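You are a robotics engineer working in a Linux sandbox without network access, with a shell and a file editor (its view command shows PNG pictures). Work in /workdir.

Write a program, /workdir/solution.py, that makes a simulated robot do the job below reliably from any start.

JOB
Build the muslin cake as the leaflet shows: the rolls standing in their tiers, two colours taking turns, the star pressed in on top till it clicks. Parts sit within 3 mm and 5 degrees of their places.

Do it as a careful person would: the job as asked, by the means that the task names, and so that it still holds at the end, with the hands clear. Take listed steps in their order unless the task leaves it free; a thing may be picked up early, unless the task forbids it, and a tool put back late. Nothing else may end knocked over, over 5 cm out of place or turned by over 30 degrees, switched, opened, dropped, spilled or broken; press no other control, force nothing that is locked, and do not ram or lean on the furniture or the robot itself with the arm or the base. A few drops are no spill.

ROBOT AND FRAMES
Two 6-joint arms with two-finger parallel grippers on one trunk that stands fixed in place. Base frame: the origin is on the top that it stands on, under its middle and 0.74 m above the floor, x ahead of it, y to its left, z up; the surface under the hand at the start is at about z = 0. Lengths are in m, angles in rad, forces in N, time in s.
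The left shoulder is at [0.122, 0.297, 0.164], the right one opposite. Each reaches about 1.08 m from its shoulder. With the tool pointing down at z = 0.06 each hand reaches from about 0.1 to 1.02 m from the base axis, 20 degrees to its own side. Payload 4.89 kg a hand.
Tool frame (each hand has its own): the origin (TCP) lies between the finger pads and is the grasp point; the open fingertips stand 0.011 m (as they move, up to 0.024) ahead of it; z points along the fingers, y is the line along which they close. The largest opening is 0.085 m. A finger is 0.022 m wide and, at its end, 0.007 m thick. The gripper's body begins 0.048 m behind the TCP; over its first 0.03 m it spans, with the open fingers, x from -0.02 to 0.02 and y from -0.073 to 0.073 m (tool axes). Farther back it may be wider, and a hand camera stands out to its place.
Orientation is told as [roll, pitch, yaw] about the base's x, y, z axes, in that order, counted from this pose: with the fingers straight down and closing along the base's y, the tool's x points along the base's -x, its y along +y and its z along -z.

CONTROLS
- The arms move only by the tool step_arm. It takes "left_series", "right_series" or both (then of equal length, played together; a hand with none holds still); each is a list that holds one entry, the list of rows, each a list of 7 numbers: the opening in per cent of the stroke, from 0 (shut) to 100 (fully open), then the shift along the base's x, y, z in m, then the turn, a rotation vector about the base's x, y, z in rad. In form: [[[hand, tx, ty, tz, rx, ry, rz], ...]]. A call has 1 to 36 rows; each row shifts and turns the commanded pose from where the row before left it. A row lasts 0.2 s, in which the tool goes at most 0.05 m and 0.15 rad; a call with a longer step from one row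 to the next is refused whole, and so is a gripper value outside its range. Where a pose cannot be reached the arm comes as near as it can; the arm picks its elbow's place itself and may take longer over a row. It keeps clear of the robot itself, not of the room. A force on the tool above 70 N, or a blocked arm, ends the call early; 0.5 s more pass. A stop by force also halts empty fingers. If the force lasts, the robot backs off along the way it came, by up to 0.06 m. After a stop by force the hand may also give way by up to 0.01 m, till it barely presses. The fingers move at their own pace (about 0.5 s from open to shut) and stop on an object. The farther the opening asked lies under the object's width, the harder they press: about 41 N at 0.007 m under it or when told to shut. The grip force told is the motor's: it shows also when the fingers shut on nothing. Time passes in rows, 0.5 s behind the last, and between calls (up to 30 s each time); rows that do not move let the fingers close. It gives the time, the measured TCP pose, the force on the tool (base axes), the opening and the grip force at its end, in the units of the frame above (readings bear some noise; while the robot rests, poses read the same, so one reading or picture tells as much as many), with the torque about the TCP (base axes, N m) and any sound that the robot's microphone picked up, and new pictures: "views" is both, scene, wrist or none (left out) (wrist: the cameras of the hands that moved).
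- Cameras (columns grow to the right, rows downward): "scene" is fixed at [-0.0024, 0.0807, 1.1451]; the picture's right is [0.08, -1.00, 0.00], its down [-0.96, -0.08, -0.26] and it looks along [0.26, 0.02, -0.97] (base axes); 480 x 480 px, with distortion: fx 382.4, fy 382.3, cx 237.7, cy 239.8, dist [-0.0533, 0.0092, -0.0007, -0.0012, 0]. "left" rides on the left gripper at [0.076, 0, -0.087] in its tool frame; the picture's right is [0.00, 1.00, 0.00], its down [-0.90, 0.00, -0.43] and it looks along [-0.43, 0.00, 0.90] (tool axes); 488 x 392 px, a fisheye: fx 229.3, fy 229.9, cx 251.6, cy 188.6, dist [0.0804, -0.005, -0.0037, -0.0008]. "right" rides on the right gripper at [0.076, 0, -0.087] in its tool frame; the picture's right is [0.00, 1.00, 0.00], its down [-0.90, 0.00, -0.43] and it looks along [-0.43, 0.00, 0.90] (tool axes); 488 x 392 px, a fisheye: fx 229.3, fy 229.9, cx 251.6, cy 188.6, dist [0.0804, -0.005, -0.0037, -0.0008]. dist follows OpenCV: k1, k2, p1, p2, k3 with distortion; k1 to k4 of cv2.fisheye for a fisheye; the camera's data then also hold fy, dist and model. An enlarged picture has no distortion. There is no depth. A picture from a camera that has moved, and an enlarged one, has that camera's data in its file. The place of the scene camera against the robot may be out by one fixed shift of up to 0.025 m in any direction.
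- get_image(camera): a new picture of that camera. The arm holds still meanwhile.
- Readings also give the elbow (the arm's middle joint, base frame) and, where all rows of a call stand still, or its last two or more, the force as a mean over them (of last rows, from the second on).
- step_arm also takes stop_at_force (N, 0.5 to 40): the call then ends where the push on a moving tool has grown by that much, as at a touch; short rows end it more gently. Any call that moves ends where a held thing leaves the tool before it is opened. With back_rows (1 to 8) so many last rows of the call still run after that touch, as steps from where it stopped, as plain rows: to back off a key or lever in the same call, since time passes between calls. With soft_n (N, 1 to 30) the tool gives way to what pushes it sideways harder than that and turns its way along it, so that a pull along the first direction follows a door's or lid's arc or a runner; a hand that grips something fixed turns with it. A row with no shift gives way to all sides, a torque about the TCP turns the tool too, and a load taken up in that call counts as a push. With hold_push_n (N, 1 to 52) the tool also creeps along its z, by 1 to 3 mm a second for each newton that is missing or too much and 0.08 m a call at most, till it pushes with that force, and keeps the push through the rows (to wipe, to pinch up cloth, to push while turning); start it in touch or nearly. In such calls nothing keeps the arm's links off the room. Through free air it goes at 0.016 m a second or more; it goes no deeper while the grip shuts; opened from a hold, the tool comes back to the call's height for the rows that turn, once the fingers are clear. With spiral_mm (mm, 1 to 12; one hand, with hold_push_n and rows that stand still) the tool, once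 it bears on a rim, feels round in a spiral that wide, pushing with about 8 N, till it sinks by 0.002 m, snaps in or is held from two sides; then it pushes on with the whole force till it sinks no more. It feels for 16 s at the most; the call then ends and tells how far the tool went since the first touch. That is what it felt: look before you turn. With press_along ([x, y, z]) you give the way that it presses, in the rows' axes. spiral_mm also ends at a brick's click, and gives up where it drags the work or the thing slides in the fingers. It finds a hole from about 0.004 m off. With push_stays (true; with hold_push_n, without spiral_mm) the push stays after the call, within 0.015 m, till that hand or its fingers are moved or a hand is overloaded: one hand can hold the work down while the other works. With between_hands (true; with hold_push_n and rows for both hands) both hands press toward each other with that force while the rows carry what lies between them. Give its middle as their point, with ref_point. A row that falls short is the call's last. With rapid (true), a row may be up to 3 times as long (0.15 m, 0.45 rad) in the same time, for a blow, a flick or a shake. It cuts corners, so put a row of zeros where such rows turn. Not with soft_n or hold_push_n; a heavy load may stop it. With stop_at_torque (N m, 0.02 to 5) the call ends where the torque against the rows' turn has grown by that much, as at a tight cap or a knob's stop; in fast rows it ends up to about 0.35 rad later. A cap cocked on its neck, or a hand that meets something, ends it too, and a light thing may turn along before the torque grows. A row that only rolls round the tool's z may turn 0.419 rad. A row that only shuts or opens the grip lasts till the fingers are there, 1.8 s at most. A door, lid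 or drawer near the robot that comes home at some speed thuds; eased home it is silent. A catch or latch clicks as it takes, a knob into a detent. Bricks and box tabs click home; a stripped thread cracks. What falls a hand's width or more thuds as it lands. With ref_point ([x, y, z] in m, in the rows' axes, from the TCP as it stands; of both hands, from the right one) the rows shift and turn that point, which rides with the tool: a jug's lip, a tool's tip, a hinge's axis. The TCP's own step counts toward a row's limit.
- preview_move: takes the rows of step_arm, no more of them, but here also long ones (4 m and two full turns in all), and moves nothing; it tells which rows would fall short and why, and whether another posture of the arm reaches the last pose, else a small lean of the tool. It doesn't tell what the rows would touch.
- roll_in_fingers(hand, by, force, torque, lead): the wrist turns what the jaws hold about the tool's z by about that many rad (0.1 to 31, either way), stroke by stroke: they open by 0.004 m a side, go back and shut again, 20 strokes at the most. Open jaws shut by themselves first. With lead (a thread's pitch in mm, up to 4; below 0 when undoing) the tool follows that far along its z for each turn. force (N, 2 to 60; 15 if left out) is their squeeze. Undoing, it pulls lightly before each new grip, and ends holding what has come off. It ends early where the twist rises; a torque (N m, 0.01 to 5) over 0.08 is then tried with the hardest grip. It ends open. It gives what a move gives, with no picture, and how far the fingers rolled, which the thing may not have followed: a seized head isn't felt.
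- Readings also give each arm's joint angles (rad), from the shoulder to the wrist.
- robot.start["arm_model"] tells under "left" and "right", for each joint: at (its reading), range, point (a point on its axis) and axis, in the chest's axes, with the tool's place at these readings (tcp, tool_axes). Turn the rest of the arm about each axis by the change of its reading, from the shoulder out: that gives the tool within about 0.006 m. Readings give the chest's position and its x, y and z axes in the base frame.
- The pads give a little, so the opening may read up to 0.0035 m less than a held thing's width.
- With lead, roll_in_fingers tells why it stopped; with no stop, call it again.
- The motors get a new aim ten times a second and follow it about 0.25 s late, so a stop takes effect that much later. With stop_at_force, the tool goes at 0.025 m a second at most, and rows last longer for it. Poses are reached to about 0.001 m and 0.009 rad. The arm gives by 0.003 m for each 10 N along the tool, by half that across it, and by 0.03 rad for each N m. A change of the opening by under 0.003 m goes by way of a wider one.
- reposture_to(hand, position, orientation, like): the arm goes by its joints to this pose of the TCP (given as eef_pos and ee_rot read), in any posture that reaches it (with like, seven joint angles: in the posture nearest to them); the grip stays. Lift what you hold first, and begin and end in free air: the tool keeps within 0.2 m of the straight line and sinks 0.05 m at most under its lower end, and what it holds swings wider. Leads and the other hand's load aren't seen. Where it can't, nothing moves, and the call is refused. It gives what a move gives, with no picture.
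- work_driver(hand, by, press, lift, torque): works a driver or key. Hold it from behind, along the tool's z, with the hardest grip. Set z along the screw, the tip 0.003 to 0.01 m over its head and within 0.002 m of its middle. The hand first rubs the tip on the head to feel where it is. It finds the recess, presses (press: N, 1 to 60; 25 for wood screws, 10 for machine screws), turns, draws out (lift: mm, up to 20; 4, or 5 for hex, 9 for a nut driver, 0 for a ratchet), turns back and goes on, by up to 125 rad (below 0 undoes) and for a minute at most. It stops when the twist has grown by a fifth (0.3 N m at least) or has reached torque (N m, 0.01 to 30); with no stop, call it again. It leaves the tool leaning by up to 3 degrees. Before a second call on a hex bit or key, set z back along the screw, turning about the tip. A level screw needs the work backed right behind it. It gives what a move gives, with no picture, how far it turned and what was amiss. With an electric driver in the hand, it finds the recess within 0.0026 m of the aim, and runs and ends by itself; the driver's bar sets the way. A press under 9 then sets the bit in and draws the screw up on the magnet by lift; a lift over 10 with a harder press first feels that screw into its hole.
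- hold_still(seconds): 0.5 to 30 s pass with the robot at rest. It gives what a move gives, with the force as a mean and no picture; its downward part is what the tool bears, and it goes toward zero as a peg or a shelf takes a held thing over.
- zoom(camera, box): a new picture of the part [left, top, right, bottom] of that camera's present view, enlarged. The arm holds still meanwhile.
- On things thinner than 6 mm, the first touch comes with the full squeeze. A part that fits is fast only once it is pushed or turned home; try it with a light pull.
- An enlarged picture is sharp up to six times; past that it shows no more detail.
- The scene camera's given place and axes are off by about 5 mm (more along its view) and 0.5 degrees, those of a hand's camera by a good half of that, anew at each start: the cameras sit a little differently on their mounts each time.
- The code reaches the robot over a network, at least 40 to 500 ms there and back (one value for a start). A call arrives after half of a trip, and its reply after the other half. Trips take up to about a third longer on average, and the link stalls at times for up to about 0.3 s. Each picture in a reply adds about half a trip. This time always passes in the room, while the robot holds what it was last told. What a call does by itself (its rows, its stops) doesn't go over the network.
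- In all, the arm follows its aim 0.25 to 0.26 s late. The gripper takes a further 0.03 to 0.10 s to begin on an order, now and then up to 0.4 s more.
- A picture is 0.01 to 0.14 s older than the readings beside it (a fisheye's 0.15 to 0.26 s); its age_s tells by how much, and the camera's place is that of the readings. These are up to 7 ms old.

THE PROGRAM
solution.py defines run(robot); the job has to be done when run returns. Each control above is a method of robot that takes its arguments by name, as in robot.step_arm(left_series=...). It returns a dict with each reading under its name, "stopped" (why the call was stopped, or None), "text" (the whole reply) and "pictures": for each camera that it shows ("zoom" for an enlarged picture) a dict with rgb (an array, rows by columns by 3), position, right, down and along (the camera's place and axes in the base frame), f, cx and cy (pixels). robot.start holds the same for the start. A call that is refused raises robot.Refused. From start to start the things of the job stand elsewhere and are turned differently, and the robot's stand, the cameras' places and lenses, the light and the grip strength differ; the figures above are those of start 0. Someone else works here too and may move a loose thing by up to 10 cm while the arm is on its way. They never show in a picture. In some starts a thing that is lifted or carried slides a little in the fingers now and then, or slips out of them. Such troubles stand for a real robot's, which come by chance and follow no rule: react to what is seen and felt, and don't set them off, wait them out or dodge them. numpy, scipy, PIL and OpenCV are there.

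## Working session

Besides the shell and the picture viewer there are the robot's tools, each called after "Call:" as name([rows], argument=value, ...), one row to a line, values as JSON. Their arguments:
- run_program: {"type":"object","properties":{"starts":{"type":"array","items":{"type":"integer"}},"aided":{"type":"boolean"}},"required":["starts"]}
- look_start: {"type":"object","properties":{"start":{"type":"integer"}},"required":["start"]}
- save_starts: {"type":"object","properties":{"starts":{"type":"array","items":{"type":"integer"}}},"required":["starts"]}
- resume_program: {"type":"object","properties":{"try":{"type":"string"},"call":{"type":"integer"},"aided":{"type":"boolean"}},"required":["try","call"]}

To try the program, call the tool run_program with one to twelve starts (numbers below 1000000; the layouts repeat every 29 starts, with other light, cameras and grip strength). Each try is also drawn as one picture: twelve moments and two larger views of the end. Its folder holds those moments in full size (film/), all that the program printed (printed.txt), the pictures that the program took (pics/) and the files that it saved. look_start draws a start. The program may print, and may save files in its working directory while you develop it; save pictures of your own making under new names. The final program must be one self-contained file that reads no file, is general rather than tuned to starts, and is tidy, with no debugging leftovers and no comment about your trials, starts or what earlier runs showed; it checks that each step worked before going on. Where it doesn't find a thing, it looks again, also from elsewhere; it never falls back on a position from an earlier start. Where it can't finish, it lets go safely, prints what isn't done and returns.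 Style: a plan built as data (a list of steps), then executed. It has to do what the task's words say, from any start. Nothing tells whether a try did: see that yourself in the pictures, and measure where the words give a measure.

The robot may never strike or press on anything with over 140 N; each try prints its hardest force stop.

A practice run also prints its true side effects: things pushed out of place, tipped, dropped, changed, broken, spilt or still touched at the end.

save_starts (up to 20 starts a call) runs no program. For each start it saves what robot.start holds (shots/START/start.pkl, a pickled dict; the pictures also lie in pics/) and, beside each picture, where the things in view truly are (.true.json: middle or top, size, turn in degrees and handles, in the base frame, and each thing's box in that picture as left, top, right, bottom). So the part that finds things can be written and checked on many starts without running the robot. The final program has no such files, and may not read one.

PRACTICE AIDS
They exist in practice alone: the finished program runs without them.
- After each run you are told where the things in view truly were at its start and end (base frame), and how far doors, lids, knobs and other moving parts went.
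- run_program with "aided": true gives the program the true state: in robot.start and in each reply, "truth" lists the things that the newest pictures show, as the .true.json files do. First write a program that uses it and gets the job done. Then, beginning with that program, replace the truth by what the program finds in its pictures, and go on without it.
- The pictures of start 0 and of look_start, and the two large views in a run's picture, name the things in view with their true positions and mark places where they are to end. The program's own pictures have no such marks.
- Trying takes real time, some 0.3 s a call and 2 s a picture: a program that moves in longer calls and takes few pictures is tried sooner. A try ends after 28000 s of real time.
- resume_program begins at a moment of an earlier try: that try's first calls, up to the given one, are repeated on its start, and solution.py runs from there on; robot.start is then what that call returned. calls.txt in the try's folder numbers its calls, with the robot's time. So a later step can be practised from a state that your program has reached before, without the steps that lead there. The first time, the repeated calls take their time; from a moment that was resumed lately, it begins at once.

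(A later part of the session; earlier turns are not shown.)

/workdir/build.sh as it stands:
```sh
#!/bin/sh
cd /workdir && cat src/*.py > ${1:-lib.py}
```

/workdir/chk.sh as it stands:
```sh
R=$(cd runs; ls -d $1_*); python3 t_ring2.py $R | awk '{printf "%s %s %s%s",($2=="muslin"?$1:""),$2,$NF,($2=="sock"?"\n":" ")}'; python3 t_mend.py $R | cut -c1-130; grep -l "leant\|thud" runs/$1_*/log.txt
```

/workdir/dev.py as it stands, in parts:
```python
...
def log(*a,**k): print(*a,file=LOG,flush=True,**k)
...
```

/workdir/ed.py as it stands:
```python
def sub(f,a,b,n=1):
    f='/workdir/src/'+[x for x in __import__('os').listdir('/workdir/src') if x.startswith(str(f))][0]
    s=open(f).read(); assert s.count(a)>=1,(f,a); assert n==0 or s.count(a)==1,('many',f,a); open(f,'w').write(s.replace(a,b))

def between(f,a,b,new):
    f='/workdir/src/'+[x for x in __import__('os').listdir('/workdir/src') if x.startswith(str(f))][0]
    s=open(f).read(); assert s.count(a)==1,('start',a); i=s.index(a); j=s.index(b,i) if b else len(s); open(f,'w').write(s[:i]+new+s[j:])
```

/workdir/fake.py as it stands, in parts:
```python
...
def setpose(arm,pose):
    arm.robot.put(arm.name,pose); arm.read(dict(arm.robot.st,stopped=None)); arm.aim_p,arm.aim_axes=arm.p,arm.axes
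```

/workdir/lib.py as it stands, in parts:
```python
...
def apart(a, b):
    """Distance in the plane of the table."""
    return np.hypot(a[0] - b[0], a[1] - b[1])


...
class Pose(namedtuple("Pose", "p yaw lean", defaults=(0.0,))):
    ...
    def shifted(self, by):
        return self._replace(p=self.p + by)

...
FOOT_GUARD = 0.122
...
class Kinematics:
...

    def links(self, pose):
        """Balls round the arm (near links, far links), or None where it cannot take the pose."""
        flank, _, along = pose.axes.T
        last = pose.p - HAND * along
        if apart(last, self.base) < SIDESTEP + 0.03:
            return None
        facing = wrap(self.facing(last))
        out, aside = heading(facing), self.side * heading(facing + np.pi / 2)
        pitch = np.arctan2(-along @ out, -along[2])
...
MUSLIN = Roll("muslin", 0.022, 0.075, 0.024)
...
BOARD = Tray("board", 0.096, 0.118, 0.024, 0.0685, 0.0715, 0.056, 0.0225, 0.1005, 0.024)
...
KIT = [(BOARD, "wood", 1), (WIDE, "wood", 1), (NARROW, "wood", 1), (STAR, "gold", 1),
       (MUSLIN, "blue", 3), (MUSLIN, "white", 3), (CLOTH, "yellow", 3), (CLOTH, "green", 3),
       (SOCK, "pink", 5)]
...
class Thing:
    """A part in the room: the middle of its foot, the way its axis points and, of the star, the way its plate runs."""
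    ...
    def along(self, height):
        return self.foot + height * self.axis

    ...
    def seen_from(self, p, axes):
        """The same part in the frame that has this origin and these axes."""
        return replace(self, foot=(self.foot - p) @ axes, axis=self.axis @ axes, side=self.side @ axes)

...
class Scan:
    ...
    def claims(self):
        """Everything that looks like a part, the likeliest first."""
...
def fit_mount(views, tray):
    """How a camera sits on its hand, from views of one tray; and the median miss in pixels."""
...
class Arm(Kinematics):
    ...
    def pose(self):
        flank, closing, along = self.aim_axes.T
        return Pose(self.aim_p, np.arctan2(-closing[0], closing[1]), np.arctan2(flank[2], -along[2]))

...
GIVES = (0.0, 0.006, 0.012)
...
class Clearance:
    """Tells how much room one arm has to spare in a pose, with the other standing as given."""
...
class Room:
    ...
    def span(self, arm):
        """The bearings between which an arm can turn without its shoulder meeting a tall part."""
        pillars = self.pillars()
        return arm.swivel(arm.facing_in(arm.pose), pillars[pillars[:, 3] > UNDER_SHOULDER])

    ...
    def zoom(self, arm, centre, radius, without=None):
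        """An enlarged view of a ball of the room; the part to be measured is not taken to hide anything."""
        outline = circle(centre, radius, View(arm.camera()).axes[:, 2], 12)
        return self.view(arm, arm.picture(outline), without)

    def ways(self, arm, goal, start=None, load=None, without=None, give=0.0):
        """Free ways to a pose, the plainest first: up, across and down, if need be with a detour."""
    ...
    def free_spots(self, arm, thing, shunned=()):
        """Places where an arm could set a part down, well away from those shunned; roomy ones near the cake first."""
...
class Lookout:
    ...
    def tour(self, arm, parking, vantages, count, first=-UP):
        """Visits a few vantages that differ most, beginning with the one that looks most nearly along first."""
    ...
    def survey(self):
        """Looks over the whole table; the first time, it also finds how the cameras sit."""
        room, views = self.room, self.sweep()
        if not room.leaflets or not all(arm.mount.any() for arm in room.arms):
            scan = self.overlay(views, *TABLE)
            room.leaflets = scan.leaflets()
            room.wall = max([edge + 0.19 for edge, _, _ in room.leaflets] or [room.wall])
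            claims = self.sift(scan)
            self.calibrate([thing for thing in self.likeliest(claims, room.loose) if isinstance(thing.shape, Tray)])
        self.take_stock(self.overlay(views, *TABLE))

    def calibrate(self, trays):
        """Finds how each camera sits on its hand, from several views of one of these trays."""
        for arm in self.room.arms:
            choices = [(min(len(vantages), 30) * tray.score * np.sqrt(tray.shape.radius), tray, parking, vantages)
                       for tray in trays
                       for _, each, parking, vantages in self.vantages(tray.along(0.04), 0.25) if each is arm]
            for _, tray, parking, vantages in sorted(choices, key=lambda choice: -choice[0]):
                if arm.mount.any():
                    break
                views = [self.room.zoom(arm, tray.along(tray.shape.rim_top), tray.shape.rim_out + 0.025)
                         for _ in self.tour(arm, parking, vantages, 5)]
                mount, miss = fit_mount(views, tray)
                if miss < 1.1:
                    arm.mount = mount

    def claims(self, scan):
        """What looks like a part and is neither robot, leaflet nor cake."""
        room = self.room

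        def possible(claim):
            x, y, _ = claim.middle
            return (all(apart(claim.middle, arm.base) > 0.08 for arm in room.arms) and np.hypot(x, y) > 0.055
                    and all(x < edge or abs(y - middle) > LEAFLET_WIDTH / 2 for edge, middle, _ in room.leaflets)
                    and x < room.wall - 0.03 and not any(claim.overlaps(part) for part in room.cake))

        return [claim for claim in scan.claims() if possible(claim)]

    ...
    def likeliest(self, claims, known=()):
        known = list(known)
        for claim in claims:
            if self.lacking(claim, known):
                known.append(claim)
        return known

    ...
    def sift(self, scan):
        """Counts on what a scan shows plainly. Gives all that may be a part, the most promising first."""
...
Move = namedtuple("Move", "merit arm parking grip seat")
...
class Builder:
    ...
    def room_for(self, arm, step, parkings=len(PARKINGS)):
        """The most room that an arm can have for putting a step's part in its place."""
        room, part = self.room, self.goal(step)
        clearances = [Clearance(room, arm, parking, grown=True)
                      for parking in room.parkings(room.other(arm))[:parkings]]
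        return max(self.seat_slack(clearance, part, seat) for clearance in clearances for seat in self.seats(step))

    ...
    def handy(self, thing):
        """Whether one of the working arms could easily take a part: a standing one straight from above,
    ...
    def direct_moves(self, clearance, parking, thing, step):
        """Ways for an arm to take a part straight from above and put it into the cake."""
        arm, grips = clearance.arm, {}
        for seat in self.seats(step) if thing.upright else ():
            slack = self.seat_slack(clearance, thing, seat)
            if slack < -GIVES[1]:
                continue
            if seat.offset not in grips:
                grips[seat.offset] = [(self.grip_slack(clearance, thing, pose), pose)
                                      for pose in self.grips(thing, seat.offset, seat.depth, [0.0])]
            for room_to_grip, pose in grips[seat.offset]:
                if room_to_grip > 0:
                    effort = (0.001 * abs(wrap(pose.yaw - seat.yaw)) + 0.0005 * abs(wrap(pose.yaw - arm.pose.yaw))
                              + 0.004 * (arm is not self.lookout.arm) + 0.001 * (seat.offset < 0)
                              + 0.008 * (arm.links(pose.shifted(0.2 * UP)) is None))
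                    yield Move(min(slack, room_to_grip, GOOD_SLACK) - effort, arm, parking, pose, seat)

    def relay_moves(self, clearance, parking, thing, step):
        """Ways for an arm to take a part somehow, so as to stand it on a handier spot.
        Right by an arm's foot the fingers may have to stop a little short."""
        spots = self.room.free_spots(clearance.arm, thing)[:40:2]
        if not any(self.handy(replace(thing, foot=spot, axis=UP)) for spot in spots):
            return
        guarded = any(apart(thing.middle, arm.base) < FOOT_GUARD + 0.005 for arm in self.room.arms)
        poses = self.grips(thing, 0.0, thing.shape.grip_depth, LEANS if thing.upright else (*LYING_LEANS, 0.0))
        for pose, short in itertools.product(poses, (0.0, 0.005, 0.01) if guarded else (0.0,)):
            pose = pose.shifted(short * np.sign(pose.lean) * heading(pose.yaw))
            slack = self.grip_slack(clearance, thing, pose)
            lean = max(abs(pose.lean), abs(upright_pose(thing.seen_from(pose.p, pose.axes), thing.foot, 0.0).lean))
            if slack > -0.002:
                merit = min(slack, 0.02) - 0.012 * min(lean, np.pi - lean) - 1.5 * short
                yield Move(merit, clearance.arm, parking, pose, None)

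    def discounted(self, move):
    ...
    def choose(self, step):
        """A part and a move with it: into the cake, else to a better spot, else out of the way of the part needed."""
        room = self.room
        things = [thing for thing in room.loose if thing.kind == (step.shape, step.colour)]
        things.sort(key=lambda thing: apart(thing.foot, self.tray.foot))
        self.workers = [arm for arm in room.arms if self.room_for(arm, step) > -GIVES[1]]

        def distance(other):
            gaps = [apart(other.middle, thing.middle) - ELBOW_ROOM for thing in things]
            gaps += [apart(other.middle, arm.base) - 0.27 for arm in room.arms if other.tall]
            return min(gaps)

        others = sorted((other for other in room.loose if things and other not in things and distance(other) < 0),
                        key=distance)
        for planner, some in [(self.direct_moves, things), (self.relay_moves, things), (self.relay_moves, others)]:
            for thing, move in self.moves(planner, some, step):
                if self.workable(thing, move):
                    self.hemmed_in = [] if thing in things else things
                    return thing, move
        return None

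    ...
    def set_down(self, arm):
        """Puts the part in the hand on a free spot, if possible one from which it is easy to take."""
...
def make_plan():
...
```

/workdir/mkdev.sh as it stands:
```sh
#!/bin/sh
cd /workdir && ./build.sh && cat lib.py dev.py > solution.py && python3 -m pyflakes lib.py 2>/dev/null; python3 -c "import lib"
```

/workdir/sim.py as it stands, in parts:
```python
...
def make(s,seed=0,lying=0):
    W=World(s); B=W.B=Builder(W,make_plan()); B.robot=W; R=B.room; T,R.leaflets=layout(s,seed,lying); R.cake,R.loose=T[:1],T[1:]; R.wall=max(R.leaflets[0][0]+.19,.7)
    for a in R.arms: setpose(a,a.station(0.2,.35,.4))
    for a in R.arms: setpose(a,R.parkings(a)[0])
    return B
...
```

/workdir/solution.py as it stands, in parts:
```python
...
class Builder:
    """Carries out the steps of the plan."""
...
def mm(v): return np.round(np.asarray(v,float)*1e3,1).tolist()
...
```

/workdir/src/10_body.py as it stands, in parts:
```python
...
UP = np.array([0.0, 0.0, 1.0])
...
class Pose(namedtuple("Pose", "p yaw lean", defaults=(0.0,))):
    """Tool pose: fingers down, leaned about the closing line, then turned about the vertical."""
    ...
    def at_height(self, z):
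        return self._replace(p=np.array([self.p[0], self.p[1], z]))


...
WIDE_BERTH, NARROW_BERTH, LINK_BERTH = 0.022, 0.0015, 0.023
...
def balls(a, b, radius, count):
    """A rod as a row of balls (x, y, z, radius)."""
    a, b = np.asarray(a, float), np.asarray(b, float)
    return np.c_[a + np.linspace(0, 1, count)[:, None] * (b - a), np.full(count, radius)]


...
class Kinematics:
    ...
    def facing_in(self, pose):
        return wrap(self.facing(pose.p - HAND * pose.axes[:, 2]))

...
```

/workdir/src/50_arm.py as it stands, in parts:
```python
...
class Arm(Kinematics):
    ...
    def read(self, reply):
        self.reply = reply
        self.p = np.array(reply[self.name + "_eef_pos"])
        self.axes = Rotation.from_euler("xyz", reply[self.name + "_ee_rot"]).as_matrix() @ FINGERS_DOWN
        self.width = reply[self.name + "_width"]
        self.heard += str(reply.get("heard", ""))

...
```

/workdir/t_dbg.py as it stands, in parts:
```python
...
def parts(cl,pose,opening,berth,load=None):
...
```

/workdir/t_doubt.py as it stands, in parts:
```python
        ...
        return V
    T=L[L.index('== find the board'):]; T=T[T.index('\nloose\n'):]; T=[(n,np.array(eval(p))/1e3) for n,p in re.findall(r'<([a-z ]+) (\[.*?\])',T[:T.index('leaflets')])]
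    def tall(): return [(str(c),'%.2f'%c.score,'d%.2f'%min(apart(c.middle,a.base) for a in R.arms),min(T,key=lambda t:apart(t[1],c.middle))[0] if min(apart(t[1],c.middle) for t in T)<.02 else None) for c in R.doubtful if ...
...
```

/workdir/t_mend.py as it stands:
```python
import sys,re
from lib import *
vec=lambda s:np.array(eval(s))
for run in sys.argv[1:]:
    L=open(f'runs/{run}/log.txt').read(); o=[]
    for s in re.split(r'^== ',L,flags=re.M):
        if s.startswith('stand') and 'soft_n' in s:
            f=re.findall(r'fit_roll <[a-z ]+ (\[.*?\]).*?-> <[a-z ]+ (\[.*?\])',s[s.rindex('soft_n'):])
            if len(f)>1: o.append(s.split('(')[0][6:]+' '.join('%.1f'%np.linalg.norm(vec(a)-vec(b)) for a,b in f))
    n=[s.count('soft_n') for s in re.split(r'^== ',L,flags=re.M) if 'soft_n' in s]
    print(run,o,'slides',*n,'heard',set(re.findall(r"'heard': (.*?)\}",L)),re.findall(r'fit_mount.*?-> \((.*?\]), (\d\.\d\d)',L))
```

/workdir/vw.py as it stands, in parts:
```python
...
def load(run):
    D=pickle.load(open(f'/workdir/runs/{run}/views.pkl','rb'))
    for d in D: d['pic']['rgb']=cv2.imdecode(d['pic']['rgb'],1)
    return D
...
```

```bash
cd /workdir; awk '/== stand muslin 5/{f=1} /== stand muslin 6/{f=0} f' runs/033_start90/log.txt | grep -v " pic " | cut -c1-200 | awk '!/ mv /|| /SETBACK/ || NR<22' | head -70; grep -A24 "== move the parts" runs/033_start90/log.txt | cut -c1-120 | tail -24
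```

```text
== stand muslin 5 (blue) in the board clock 362.7 405.3 cpu 54 wall 345
    mv 248 l 1 P([499.0, 380.0, 420.0],0.22,0.00) err [-0.8, 0.1, -1.0] [0, -2, -3] F [0.7, -0.1, 0.6] w 49.2    
  choose -> (<blue muslin [282.5, 520.0, 0.0] ax[0.0, 0.0] s0.74>, M(17.0,right,park[499.0, 380.0, 420.0],P([282.5, 517.4, 72.3],1.57,-0.25),None)) 0.7s 
    mv 251 r 14 P([282.5, 502.1, 132.0],1.57,-0.25) err [-0.1, -0.2, -1.3] [-4, 2, 1] F [0.0, 0.5, -0.7] w 57.5    
  fit_roll <blue muslin [282.5, 520.0, 0.0] ax[0.0, 0.0] s0.74> -> <blue muslin [278.4, 521.9, 0.0] ax[0.0, 0.0] s0.86> 0.0s 
    mv 253 r 3 P([278.4, 510.4, 106.8],1.57,-0.25) err [0.2, 1.4, -0.4] [-2, 0, 0] F [-0.3, -0.1, -0.8] w 57.5    
    mv 254 r 1 P([278.3, 509.2, 106.8],1.57,-0.25) err [0.6, 1.1, -0.3] [-2, 2, 1] F [-0.9, 0.8, -0.1] w 57.5    
    mv 255 r 9 P([278.3, 518.0, 72.3],1.57,-0.25) err [0.5, 0.1, 0.1] [-2, 0, 0] F [-0.4, -0.3, -0.3] w 57.5  stop_at_force   
    mv 256 r 1 P([278.3, 518.0, 72.3],1.57,-0.25) err [0.6, 0.2, 0.4] [0, 2, 1] F [0.5, -0.6, 2.2] w 43.6    
    mv 257 r 3 P([278.3, 518.0, 84.3],1.57,-0.25) err [-0.3, 0.4, -1.0] [-2, 0, 0] F [0.3, -0.2, -0.7] w 43.6 G21   
    mv 258 r 5 P([278.4, 504.0, 144.0],1.57,-0.25) err [0.1, 0.8, -0.5] [-1, 0, 0] F [0.8, 0.1, 0.5] w 43.6 G21   
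!! SETBACK ('there is no free spot for the blue muslin',)
    mv 259 r 14 P([278.4, 489.2, 202.1],1.57,-0.25) err [0.3, 1.1, -0.3] [-1, 0, 0] F [-0.5, 0.2, -0.3] w 43.6 G21 stop_at_force   
!! SETBACK ('there is no free spot for the blue muslin',)
    mv 260 r 14 P([278.4, 474.3, 260.3],1.57,-0.25) err [0.5, 0.8, 0.0] [-1, 0, 0] F [-0.1, 0.6, -0.5] w 43.6 G21 stop_at_force   
    mv 262 r 27 P([160.0, 111.3, 102.7],1.57,-0.25) err [-0.5, 1.1, -0.2] [-1, -2, 3] F [0.6, 0.0, 0.3] w 43.6 G21   
    mv 263 r 12 P([160.0, 111.3, 52.7],1.57,-0.25) err [0.1, 0.3, 19.9] [-1, -2, 3] F [-0.6, -0.2, 1.1] w 43.6 G22 stop_at_force stopped in row 9 (right hand): F  
    mv 264 r 1 P([160.1, 111.6, 72.6],1.57,-0.25) err [0.0, 0.0, -0.1] [0, -2, 0] F [0.1, 0.2, 0.3] w 48.3    
    mv 265 r 9 P([160.1, 103.0, 106.5],1.57,-0.25) err [0.2, 0.3, -0.2] [2, -2, 0] F [-0.5, 0.2, 0.5] w 48.3  stop_at_force   
    mv 266 r 3 P([160.1, 96.6, 131.7],1.57,-0.25) err [-0.5, 0.2, -0.5] [2, -2, 0] F [0.6, -0.4, -0.2] w 48.3    
    mv 268 l 1 P([499.7, 388.7, 420.0],0.24,0.00) err [-1.2, 0.4, -1.1] [-1, -2, -6] F [0.4, -0.6, 0.2] w 49.2    
  choose -> (<blue muslin [160.0, 115.0, 0.0] ax[-0.0, -0.0] s0.74>, M(11.9,right,park[499.7, 388.7, 420.0],P([160.0, 119.0, 72.6],1.57,0.00),(7.8, 0.004))) 0.5s 
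  fit_roll <blue muslin [160.0, 115.0, 0.0] ax[-0.0, -0.0] s0.74> -> <blue muslin [159.4, 117.8, 0.0] ax[-0.0, -0.0] s0.88> 0.0s 
  fit_tray <board [320.5, 70.7, 0.0] ax[0.0, 0.0] s1.30> -> <board [320.7, 70.5, 0.0] ax[0.0, 0.0] s1.00> 0.1s 
  fit_roll <blue muslin [324.3, 130.4, 154.6] ax[0.1, -0.1] s0.74> -> <blue muslin [322.9, 130.9, 154.6] ax[0.1, -0.1] s0.85> 0.0s 
  fit_roll <blue muslin [324.3, 130.4, 149.6] ax[0.1, -0.1] s0.74> -> <blue muslin [322.9, 135.2, 149.6] ax[0.1, -0.1] s0.74> 0.0s 
  fit_roll <blue muslin [324.3, 130.4, 144.6] ax[0.1, -0.1] s0.74> -> None 0.0s 
  fit_roll <blue muslin [324.3, 130.4, 139.6] ax[0.1, -0.1] s0.74> -> None 0.0s 
  fit_roll <blue muslin [324.3, 130.4, 154.6] ax[0.1, -0.1] s0.74> -> <blue muslin [322.9, 130.9, 154.6] ax[0.1, -0.1] s0.85> 0.0s 
  fit_shifted_roll <blue muslin [324.3, 130.4, 154.6] ax[0.1, -0.1] s0.74> -> <blue muslin [322.9, 130.9, 154.6] ax[0.1, -0.1] s0.85> 0.1s 
  fit_roll <blue muslin [343.5, 109.8, 24.0] ax[0.0, 0.0] s0.00> -> <blue muslin [343.6, 108.8, 24.0] ax[0.0, 0.0] s0.89> 0.0s 
loose
   <wide tier [415.0, 315.0, 0.0] ax[0.0, 0.0] s1.37>
   <narrow tier [192.5, -247.5, 0.0] ax[0.0, 0.0] s1.31>
   <blue muslin [480.0, 200.0, 0.0] ax[0.0, 0.0] s0.80>
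   <green face cloth [310.0, -140.0, 0.0] ax[0.0, 0.0] s0.78>
   <pink sock [377.5, -120.0, 0.0] ax[0.0, 0.0] s0.75>
   <blue muslin [162.5, 162.5, 0.0] ax[0.0, 0.0] s0.75>
   <pink sock [325.0, -262.5, 0.0] ax[0.0, 0.0] s0.75>
   <green face cloth [220.0, -77.5, 0.0] ax[0.0, 0.0] s0.75>
   <blue muslin [282.5, 520.0, 0.0] ax[0.0, 0.0] s0.74>
   <pink sock [405.0, -315.0, 0.0] ax[0.0, 0.0] s0.72>
   <green face cloth [512.5, 80.0, 0.0] ax[0.0, 0.0] s0.70>
   <pink sock [512.5, -295.0, 0.0] ax[0.0, 0.0] s0.68>
   <pink sock [480.0, -345.0, 0.0] ax[0.0, 0.0] s0.66>
   <yellow face cloth [349.4, 218.5, 0.0] ax[0.0, 0.0] s0.94>
   <yellow face cloth [481.3, -68.7, 0.0] ax[0.0, 0.0] s0.91>
   <star [146.8, 300.2, 2.0] ax[0.0, 0.0] s0.88>
   <yellow face cloth [385.3, -243.4, 0.0] ax[0.0, 0.0] s0.91>
   <white muslin [308.8, 430.8, 0.0] ax[0.0, 0.0] s0.86>
   <white muslin [284.3, 293.4, 0.0] ax[0.0, 0.0] s0.87>
   <white muslin [204.2, 366.9, 0.0] ax[0.0, 0.0] s0.87>
   <board [320.0, 72.5, 0.0] ax[0.0, 0.0] s1.30>
leaflets [array([0.565     , 0.072     , 0.29596213]), array([ 0.52      , -0.864     ,  0.27501285])] 1250
== stand muslin 1 (blue) in the board clock 250.0 211.9 cpu 48 wall 236
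```

```bash
cd /workdir && cat ends.py; python3 ends.py 033_start87 033_start88 033_start89 033_start90 033_start91 033_start92; ./chk.sh 033
```

```text
# last hand-camera zoom and last film frame of each run
import sys,glob
from PIL import Image
R=sys.argv[1:]; W=300; M=Image.new('RGB',(W*len(R),2*W))
for k,r in enumerate(R):
    M.paste(Image.open(sorted(glob.glob(f'runs/{r}/film/*.png'))[-1]).convert('RGB').resize((W,W),Image.LANCZOS),(k*W,0))
    P=sorted(glob.glob(f'runs/{r}/pics/*.png'),key=lambda f:int(f.split('/')[-1].split('_')[0]))
    M.paste(Image.open(P[-3]).convert('RGB').resize((W,W),Image.LANCZOS),(k*W,W))
M.save('pics/a.png')bash: ./chk.sh: Permission denied
```

```bash
cd /workdir && cat fake.py; sed -n 60,80p sim.py; cat t_dbg.py; sh chk.sh 033; awk '/== stand muslin 4/{f=1} /== stand muslin 5/{f=0} f' runs/033_start90/log.txt | grep " mv .* l \|choose" | cut -c1-170
```

```text
from sv import *
class Fake:
    class Refused(Exception): pass
    def __init__(s,n):
        s.start=start(n); s.st=dict(s.start); s.calls=0; s.t=0
    def put(s,name,pose):
        s.st[name+'_eef_pos']=pose.p; s.st[name+'_ee_rot']=Rotation.from_matrix(pose.axes@FINGERS_DOWN).as_euler('xyz')
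    def step_arm(s,**k):
        s.calls+=1
        for name in('left','right'):
            for row in k.get(name+'_series',[[]])[0]:
                s.t+=.2
                s.st[name+'_eef_pos']=np.add(s.st[name+'_eef_pos'],row[1:4])
                s.st[name+'_ee_rot']=(Rotation.from_rotvec(row[4:])*Rotation.from_euler('xyz',s.st[name+'_ee_rot'])).as_euler('xyz')
                s.st[name+'_width']=row[0]/100*STROKE
        return dict(s.st,stopped=None,text='')
    def preview_move(s,**k): s.calls+=1; return dict(text='ok')
def setpose(arm,pose):
    arm.robot.put(arm.name,pose); arm.read(dict(arm.robot.st,stopped=None)); arm.aim_p,arm.aim_axes=arm.p,arm.axes
        if not B.attempt(step):
            res='FAIL '+step.words; del B.set_down; B.robot.start=None; B.plan=B.troubles=None
            for a in B.room.arms: a.lens=None; a.reply={}
            B.robot.st.pop('pictures',None)
            pickle.dump((B,i+2),open(f'/tmp/fail_{s}_{seed}_{lying}.pkl','wb')); break
    print(s,seed,lying,'board',np.round(B.room.cake[0].foot[:2],2),res,"ph %.0f"%np.degrees(B.phase),"relays",B.robot.relays,'sim %.0f cpu %.0f'%(B.robot.t,time.process_time()-t0),flush=True)
def revive(name):
    B,i=pickle.load(open(f'/tmp/fail_{name}.pkl','rb')); K={s.name:s for s,_,_ in KIT}
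    for t in B.room.loose+B.room.cake+[a.load for a in B.room.arms if a.load]: t.shape=K[t.shape.name]
    return B,make_plan()[i]
if __name__=='__main__':
    for a in sys.argv[1:]: play(*map(int,a.split(',')))
from sim import *
import sys
def parts(cl,pose,opening,berth,load=None):
    self=cl; links=self.arm.links(pose)
    if links is None: return 'noIK'
    if not self.span[0] <= self.arm.facing_in(pose) <= self.span[1]: return 'span %.2f'%self.arm.facing_in(pose)
    hand = carried(hand_balls(opening), pose); lowest = (hand[:, 2] - hand[:, 3]).min()
    if load is not None: hand = np.vstack([hand, carried(load, pose)])
    moving = np.vstack([hand, links[1]])
    d=dict(low=lowest - 0.002, room=self.room_gap(hand) - berth, links=self.room_gap(np.vstack(links)[3:]) - LINK_BERTH,own=ball_gap(hand, links[0]) - 0.022, col=ball_gap(hand, self.arm.column) - 0.015,
      mast=ball_gap(moving, MAST) - 0.005, ocol=ball_gap(moving, self.other[:4]) - 0.02,other=ball_gap(np.vstack([moving, links[0]]), self.other[4:]) - 0.045)
    k=min(d,key=d.get); return '%s %.1f'%(k,d[k]*1e3)
def P(p): return f"P({np.round(p.p*1e3).astype(int).tolist()},{p.yaw:.2f},{p.lean:.2f})"
def report(B,step):
    R=B.room; print(step.words,'cake',np.round(B.tray.foot,3),'leaf',R.leaflets)
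    for a in R.arms: print(' ',a.name,P(a.pose),'span',np.round(R.span(a),2),'facing %.2f'%a.facing_in(a.pose),a.load)
    th=[t for t in R.loose if t.kind==(step.shape,step.colour)] or [a.held for a in R.arms if a.load]
    print('  things',[(np.round(t.middle[:2],3).tolist(),round(float(bearing(t.side)),2),bool(t.upright)) for t in th])
    for a in R.arms:
        for n in range(4):
            cl=Clearance(R,a,R.parkings(R.other(a))[n],th[0]); o=[]
            for seat in B.seats(step)[:4]:
                standing = replace(th[0], foot=seat.foot, axis=UP); pose = hand_on(standing, seat.yaw, 0.0, seat.offset, seat.depth)
                v,e,f = B.approach(standing.seen_from(pose.p, pose.axes), seat); op=grip_width(th[0].shape)+LET_GO
                o.append((round(float(seat.yaw),2),parts(cl,v,op,WIDE_BERTH),parts(cl,e,op,NARROW_BERTH),parts(cl,f,op,-GOOD_SLACK)))
            print('  ',a.name,n,o)
    for t in th:
        for pl in (B.direct_moves,B.relay_moves):
            D=[m for _,m in B.moves(pl,[t],step)]; print('  ',pl.__name__,len(D),[(m.arm.name,round(float(m.merit)*1e3,1),P(m.grip),m.seat and round(float(m.seat.yaw),2)) for m in D[:3]])
if __name__=='__main__':
    for n in sys.argv[1:]: report(*revive(n))
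033_start87 muslin 1.2  cloth 1.0  sock 1.2
033_start88 muslin 1.7  cloth 1.4  sock 1.1
033_start89 muslin 0.9  cloth 1.5  sock 1.1
033_start90 muslin 0.7  cloth 1.2  sock 1.1
033_start91 muslin 1.2  cloth 0.9  sock 1.0
033_start92 muslin 1.7  cloth 1.0  sock 2.1
033_start87 ['face cloth 1 1.6 1.6'] slides 2 2 2 2 2 2 1 2 2 2 2 2 2 1 2 2 2 2 2 2 heard {"'snap'"} [('[0.5, 2.0, -1.0, -0.4, -1.
033_start88 ['face cloth 4 1.6 0.2', 'sock 4 1.7 0.5'] slides 2 2 2 2 2 2 1 2 2 2 2 2 2 2 2 2 2 2 2 1 heard {"'snap'"} [('[-0.4, -
033_start89 [] slides 2 2 2 2 2 2 1 2 2 2 2 2 2 1 2 2 2 2 2 1 heard {"'snap'"} [('[-1.2, 2.1, 6.7, 2.2, 0.4, 0.9]', '0.25'), ('[0.
033_start90 [] slides 2 2 2 2 2 2 1 2 2 2 2 2 2 1 2 2 2 2 2 3 heard {"'snap'"} [('[0.6, -0.4, -1.7, 1.8, -0.6, -0.1]', '0.51'), ('
033_start91 [] slides 2 2 2 2 2 2 1 2 2 2 2 2 2 1 2 3 2 2 2 2 heard {"'snap'"} [('[-0.5, -3.0, 3.2, 1.6, 0.7, 2.2]', '0.25'), ('[2
033_start92 ['muslin 3 2.0 0.5', 'face cloth 5 1.8 0.9'] slides 4 2 2 2 2 2 1 2 2 2 2 2 2 1 2 2 3 2 2 heard set() [('[0.4, -0.4, -
    mv 221 l 21 P([499.4, 384.4, 420.0],0.23,0.00) err [-0.3, 0.2, -1.2] [-2, 0, -5] F [-0.6, 0.4, 0.3] w 49.2    
  choose -> (<white muslin [308.8, 430.8, 0.0] ax[0.0, 0.0] s0.86>, M(-1.1,right,park[499.4, 384.4, 420.0],P([312.3, 432.8, 72.6],0.52,0.00),(6.75, 0.004))) 1.5s 
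```

View /workdir/pics/a.png

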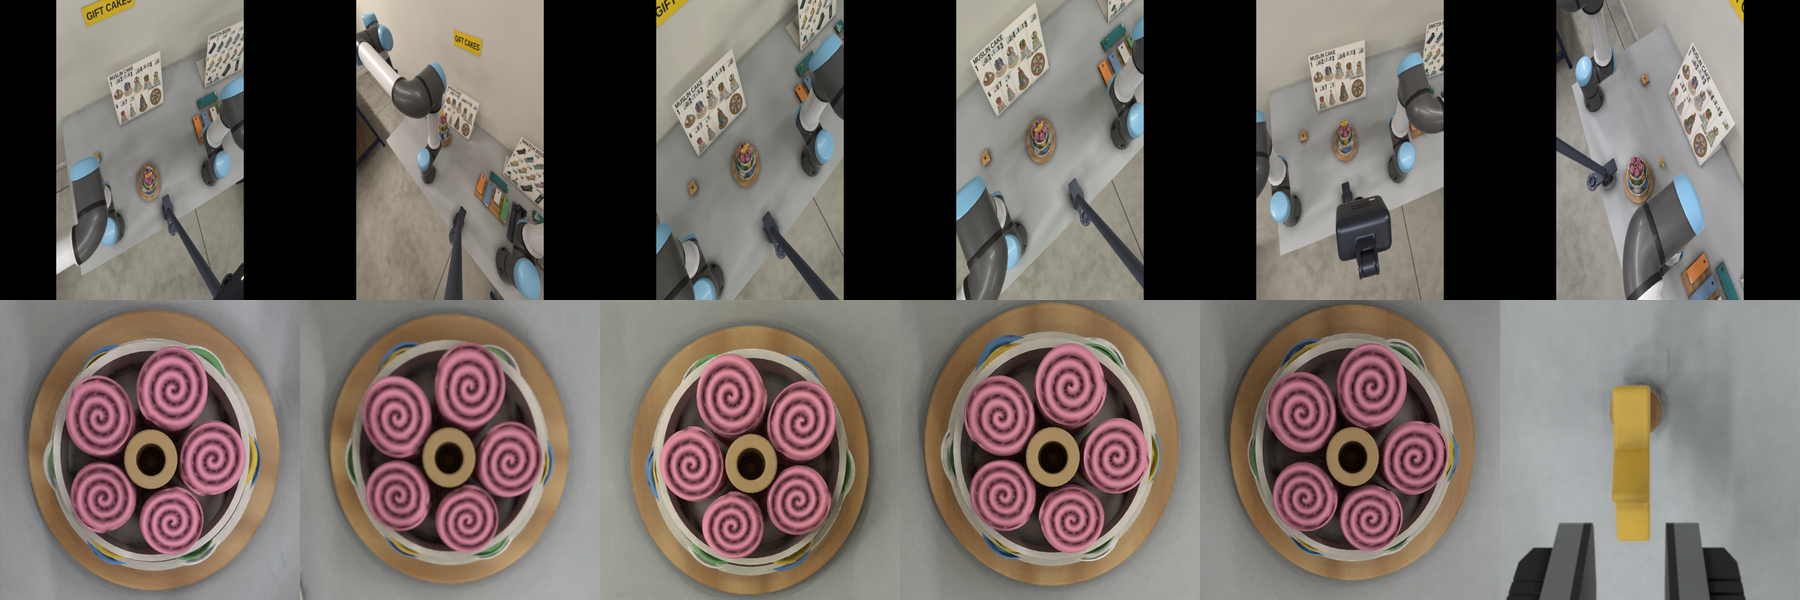

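```bash
cd /workdir && ./build.sh && cat > t_90.py <<'EOF'
from t_dbg import *
import re
B=make(3); R=B.room
L=open('runs/033_start90/log.txt').read(); L=L[L.index('== move the parts'):L.index('== stand muslin 1')]
K={str(Thing(s,c,0,0)):(s,c) for s,c,_ in KIT}
T=[Thing(*K[n],np.array(eval(p))/1e3,UP,1.,sure=True) for n,p in re.findall(r'<([a-z ]+) (\[.*?\])',L)]
R.cake=[t for t in T if t.shape is BOARD]; R.loose=[t for t in T if t.shape is not BOARD and t.shape is not MUSLIN]+[t for t in T if abs(t.foot[1]-.2934)<.001]
R.leaflets=[np.array([.565,.072,.3]),np.array([.52,-.864,.3])]; R.wall=.755; B.phase=np.pi
for st in make_plan()[4:8]: R.cake.append(B.goal(st))
l,r=R.arms
setpose(l,Pose(np.array([.499,.380,.42]),.22)); l.opening=.049
g=Pose(np.array([.2783,.518,.0723]),1.57,-.25)
r.load=Thing(MUSLIN,'blue',np.array([.2784,.5219,0]),UP).seen_from(g.p,g.axes); r.opening=.036
p=Pose(np.array([.2784,.504,.144]),1.57,-.25); setpose(r,p)
cl=Clearance(R,r)
print(R.span(r),r.facing_in(p))
for z in np.arange(.144,.46,.03): print(round(z,3),parts(cl,p.at_height(z),r.opening,NARROW_BERTH,r.load.balls()),parts(cl,p.at_height(z),r.opening,WIDE_BERTH,r.load.balls()))
goal=Pose(np.array([.160,.1113,.1027]),1.57,-.25)
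for give in GIVES: print(give,len(list(itertools.islice(R.ways(r,goal,give=give),8))))
t=time.time()
try: B.set_down(r); print('ok',R.loose[-1].foot)
except Setback as e: print(e)
print(time.time()-t)
EOF
python3 t_90.py
```

```text
[-3.141592653589793, 3.141592653589793] 1.1725849999900095
0.144 other 33.3 other 33.3
0.174 noIK noIK
0.204 noIK noIK
0.234 noIK noIK
0.264 noIK noIK
0.294 noIK noIK
0.324 noIK noIK
0.354 noIK noIK
0.384 noIK noIK
0.414 noIK noIK
0.444 noIK noIK
0.0 0
0.006 0
0.012 0
ok [0.46  0.175 0.   ]
0.9307892322540283
```

```bash
cd /workdir && cat > /tmp/e.py <<'EOF'
from ed import sub, between
sub(70,'''            claims = self.sift(scan)
            self.calibrate([thing for thing in self.likeliest(claims, room.loose) if isinstance(thing.shape, Tray)])
''','''            claims = self.sift(scan)
            self.calibrate(room.arms, self.likeliest(claims, room.loose))
''')
between(70,'''    def calibrate(self, trays):''','''    def claims(self, scan):''','''    def calibrate(self, arms, things):
        """Finds how these arms' cameras sit, where that is not known yet, from views of a tray among these things."""
        trays = [thing for thing in things if isinstance(thing.shape, Tray) and thing.upright]
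        for arm in [arm for arm in arms if not arm.mount.any()]:
            choices = [(min(len(vantages), 30) * tray.score * np.sqrt(tray.shape.radius), tray, parking, vantages)
                       for tray in trays for _, each, parking, vantages in self.vantages(tray.along(0.04), 0.25)
                       if each is arm and len(vantages) > 2]
            for _, tray, parking, vantages in sorted(choices, key=lambda choice: -choice[0]):
                views = [self.room.zoom(arm, tray.along(tray.shape.rim_top), tray.shape.rim_out + 0.025, tray)
                         for _ in self.tour(arm, parking, vantages, 5)]
                mount, miss = fit_mount(views, tray)
                if miss < 1.1:
                    arm.mount = mount
                    break

''')
sub(80,'''        self.workers = [arm for arm in room.arms if self.room_for(arm, step) > -GIVES[1]]
''','''        self.workers = [arm for arm in room.arms if self.room_for(arm, step) > -GIVES[1]]
        self.lookout.calibrate(self.workers, room.loose + [self.tray])
''')
sub(80,'''                              + 0.008 * (arm.links(pose.shifted(0.2 * UP)) is None))
''','''                              + 0.008 * arm.cramped(pose))
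''')
sub(80,'''                merit = min(slack, 0.02) - 0.012 * min(lean, np.pi - lean) - 1.5 * short
                yield Move(merit, clearance.arm, parking, pose, None)
''','''                effort = 0.012 * min(lean, np.pi - lean) + 1.5 * short + 0.008 * arm.cramped(pose)
                yield Move(min(slack, 0.02) - effort, arm, parking, pose, None)
''')
sub(80,'''        spots = self.room.free_spots(clearance.arm, thing)[:40:2]
        if not any(self.handy(replace(thing, foot=spot, axis=UP)) for spot in spots):
            return
        guarded = any(apart(thing.middle, arm.base) < FOOT_GUARD + 0.005 for arm in self.room.arms)
''','''        room, arm = self.room, clearance.arm
        if not any(self.handy(replace(thing, foot=spot, axis=UP)) for spot in room.free_spots(arm, thing)[:40:2]):
            return
        guarded = any(apart(thing.middle, each.base) < FOOT_GUARD + 0.005 for each in room.arms)
''')
sub(10,'''    def links(self, pose):''','''    def cramped(self, pose):
        """Whether the arm cannot rise far from this pose."""
        return self.links(pose.shifted(0.2 * UP)) is None

    def links(self, pose):''')
EOF
PYTHONPATH=/workdir:$PYTHONPATH python3 /tmp/e.py && ./build.sh && awk 'length>120' lib.py; sed -n '/def calibrate/,/def claims/p' src/70_lookout.py; head -20 x5.py; cat ed.py
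```

```text
    def calibrate(self, arms, things):
        """Finds how these arms' cameras sit, where that is not known yet, from views of a tray among these things."""
        trays = [thing for thing in things if isinstance(thing.shape, Tray) and thing.upright]
        for arm in [arm for arm in arms if not arm.mount.any()]:
            choices = [(min(len(vantages), 30) * tray.score * np.sqrt(tray.shape.radius), tray, parking, vantages)
                       for tray in trays for _, each, parking, vantages in self.vantages(tray.along(0.04), 0.25)
                       if each is arm and len(vantages) > 2]
            for _, tray, parking, vantages in sorted(choices, key=lambda choice: -choice[0]):
                views = [self.room.zoom(arm, tray.along(tray.shape.rim_top), tray.shape.rim_out + 0.025, tray)
                         for _ in self.tour(arm, parking, vantages, 5)]
                mount, miss = fit_mount(views, tray)
                if miss < 1.1:
                    arm.mount = mount
                    break

    def claims(self, scan):

# ---- practice only: drops in awkward places
import random
OTHERS=[]
_choose=Builder.choose
def choose2(self,step):
    hid=[t for t in self.room.loose if t.kind==(step.shape,step.colour) and t.upright and any(apart(t.foot,o)<.005 for o in OTHERS)]
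    for t in hid: t.colour='x'
    try: return _choose(self,step)
    finally:
        for t in hid: t.colour=step.colour
Builder.choose=choose2
for n in ('stray',): trace(Lookout,n)
_ft=fit_tray
trace(Builder,'draw_out',(1,)); trace(globals(),'fit_propped_tray',(1,))
def drop(B,where,rng):
    R=B.room; arm=B.holding[0]; load=arm.load
    OTHERS[:]=[t.foot for t in R.loose if t.kind==load.kind]
    for _ in range(200):
        h=heading(rng.uniform(0,7))
def sub(f,a,b,n=1):
    f='/workdir/src/'+[x for x in __import__('os').listdir('/workdir/src') if x.startswith(str(f))][0]
    s=open(f).read(); assert s.count(a)>=1,(f,a); assert n==0 or s.count(a)==1,('many',f,a); open(f,'w').write(s.replace(a,b))

def between(f,a,b,new):
    f='/workdir/src/'+[x for x in __import__('os').listdir('/workdir/src') if x.startswith(str(f))][0]
    s=open(f).read(); assert s.count(a)==1,('start',a); i=s.index(a); j=s.index(b,i) if b else len(s); open(f,'w').write(s[:i]+new+s[j:])
```

```bash
cd /workdir && cat > x6.py <<'EOF'

# ---- practice only: shadow calibration on the partly built cake
_att6=Builder.attempt
def attempt6(self,step):
    if any(w in step.words for w in ('muslin 5','cloth 4','sock 4','star in')) and self.move:
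        arm=self.move.arm; old=arm.mount; arm.mount=np.zeros(6)
        self.lookout.calibrate([arm],[self.tray]); log('SHADOW',step.words,arm.name,mm(old),mm(arm.mount)); arm.mount=old
    return _att6(self,step)
Builder.attempt=attempt6
EOF
./mkdev.sh && cat x6.py >> solution.py
```

```text
(no output)
```

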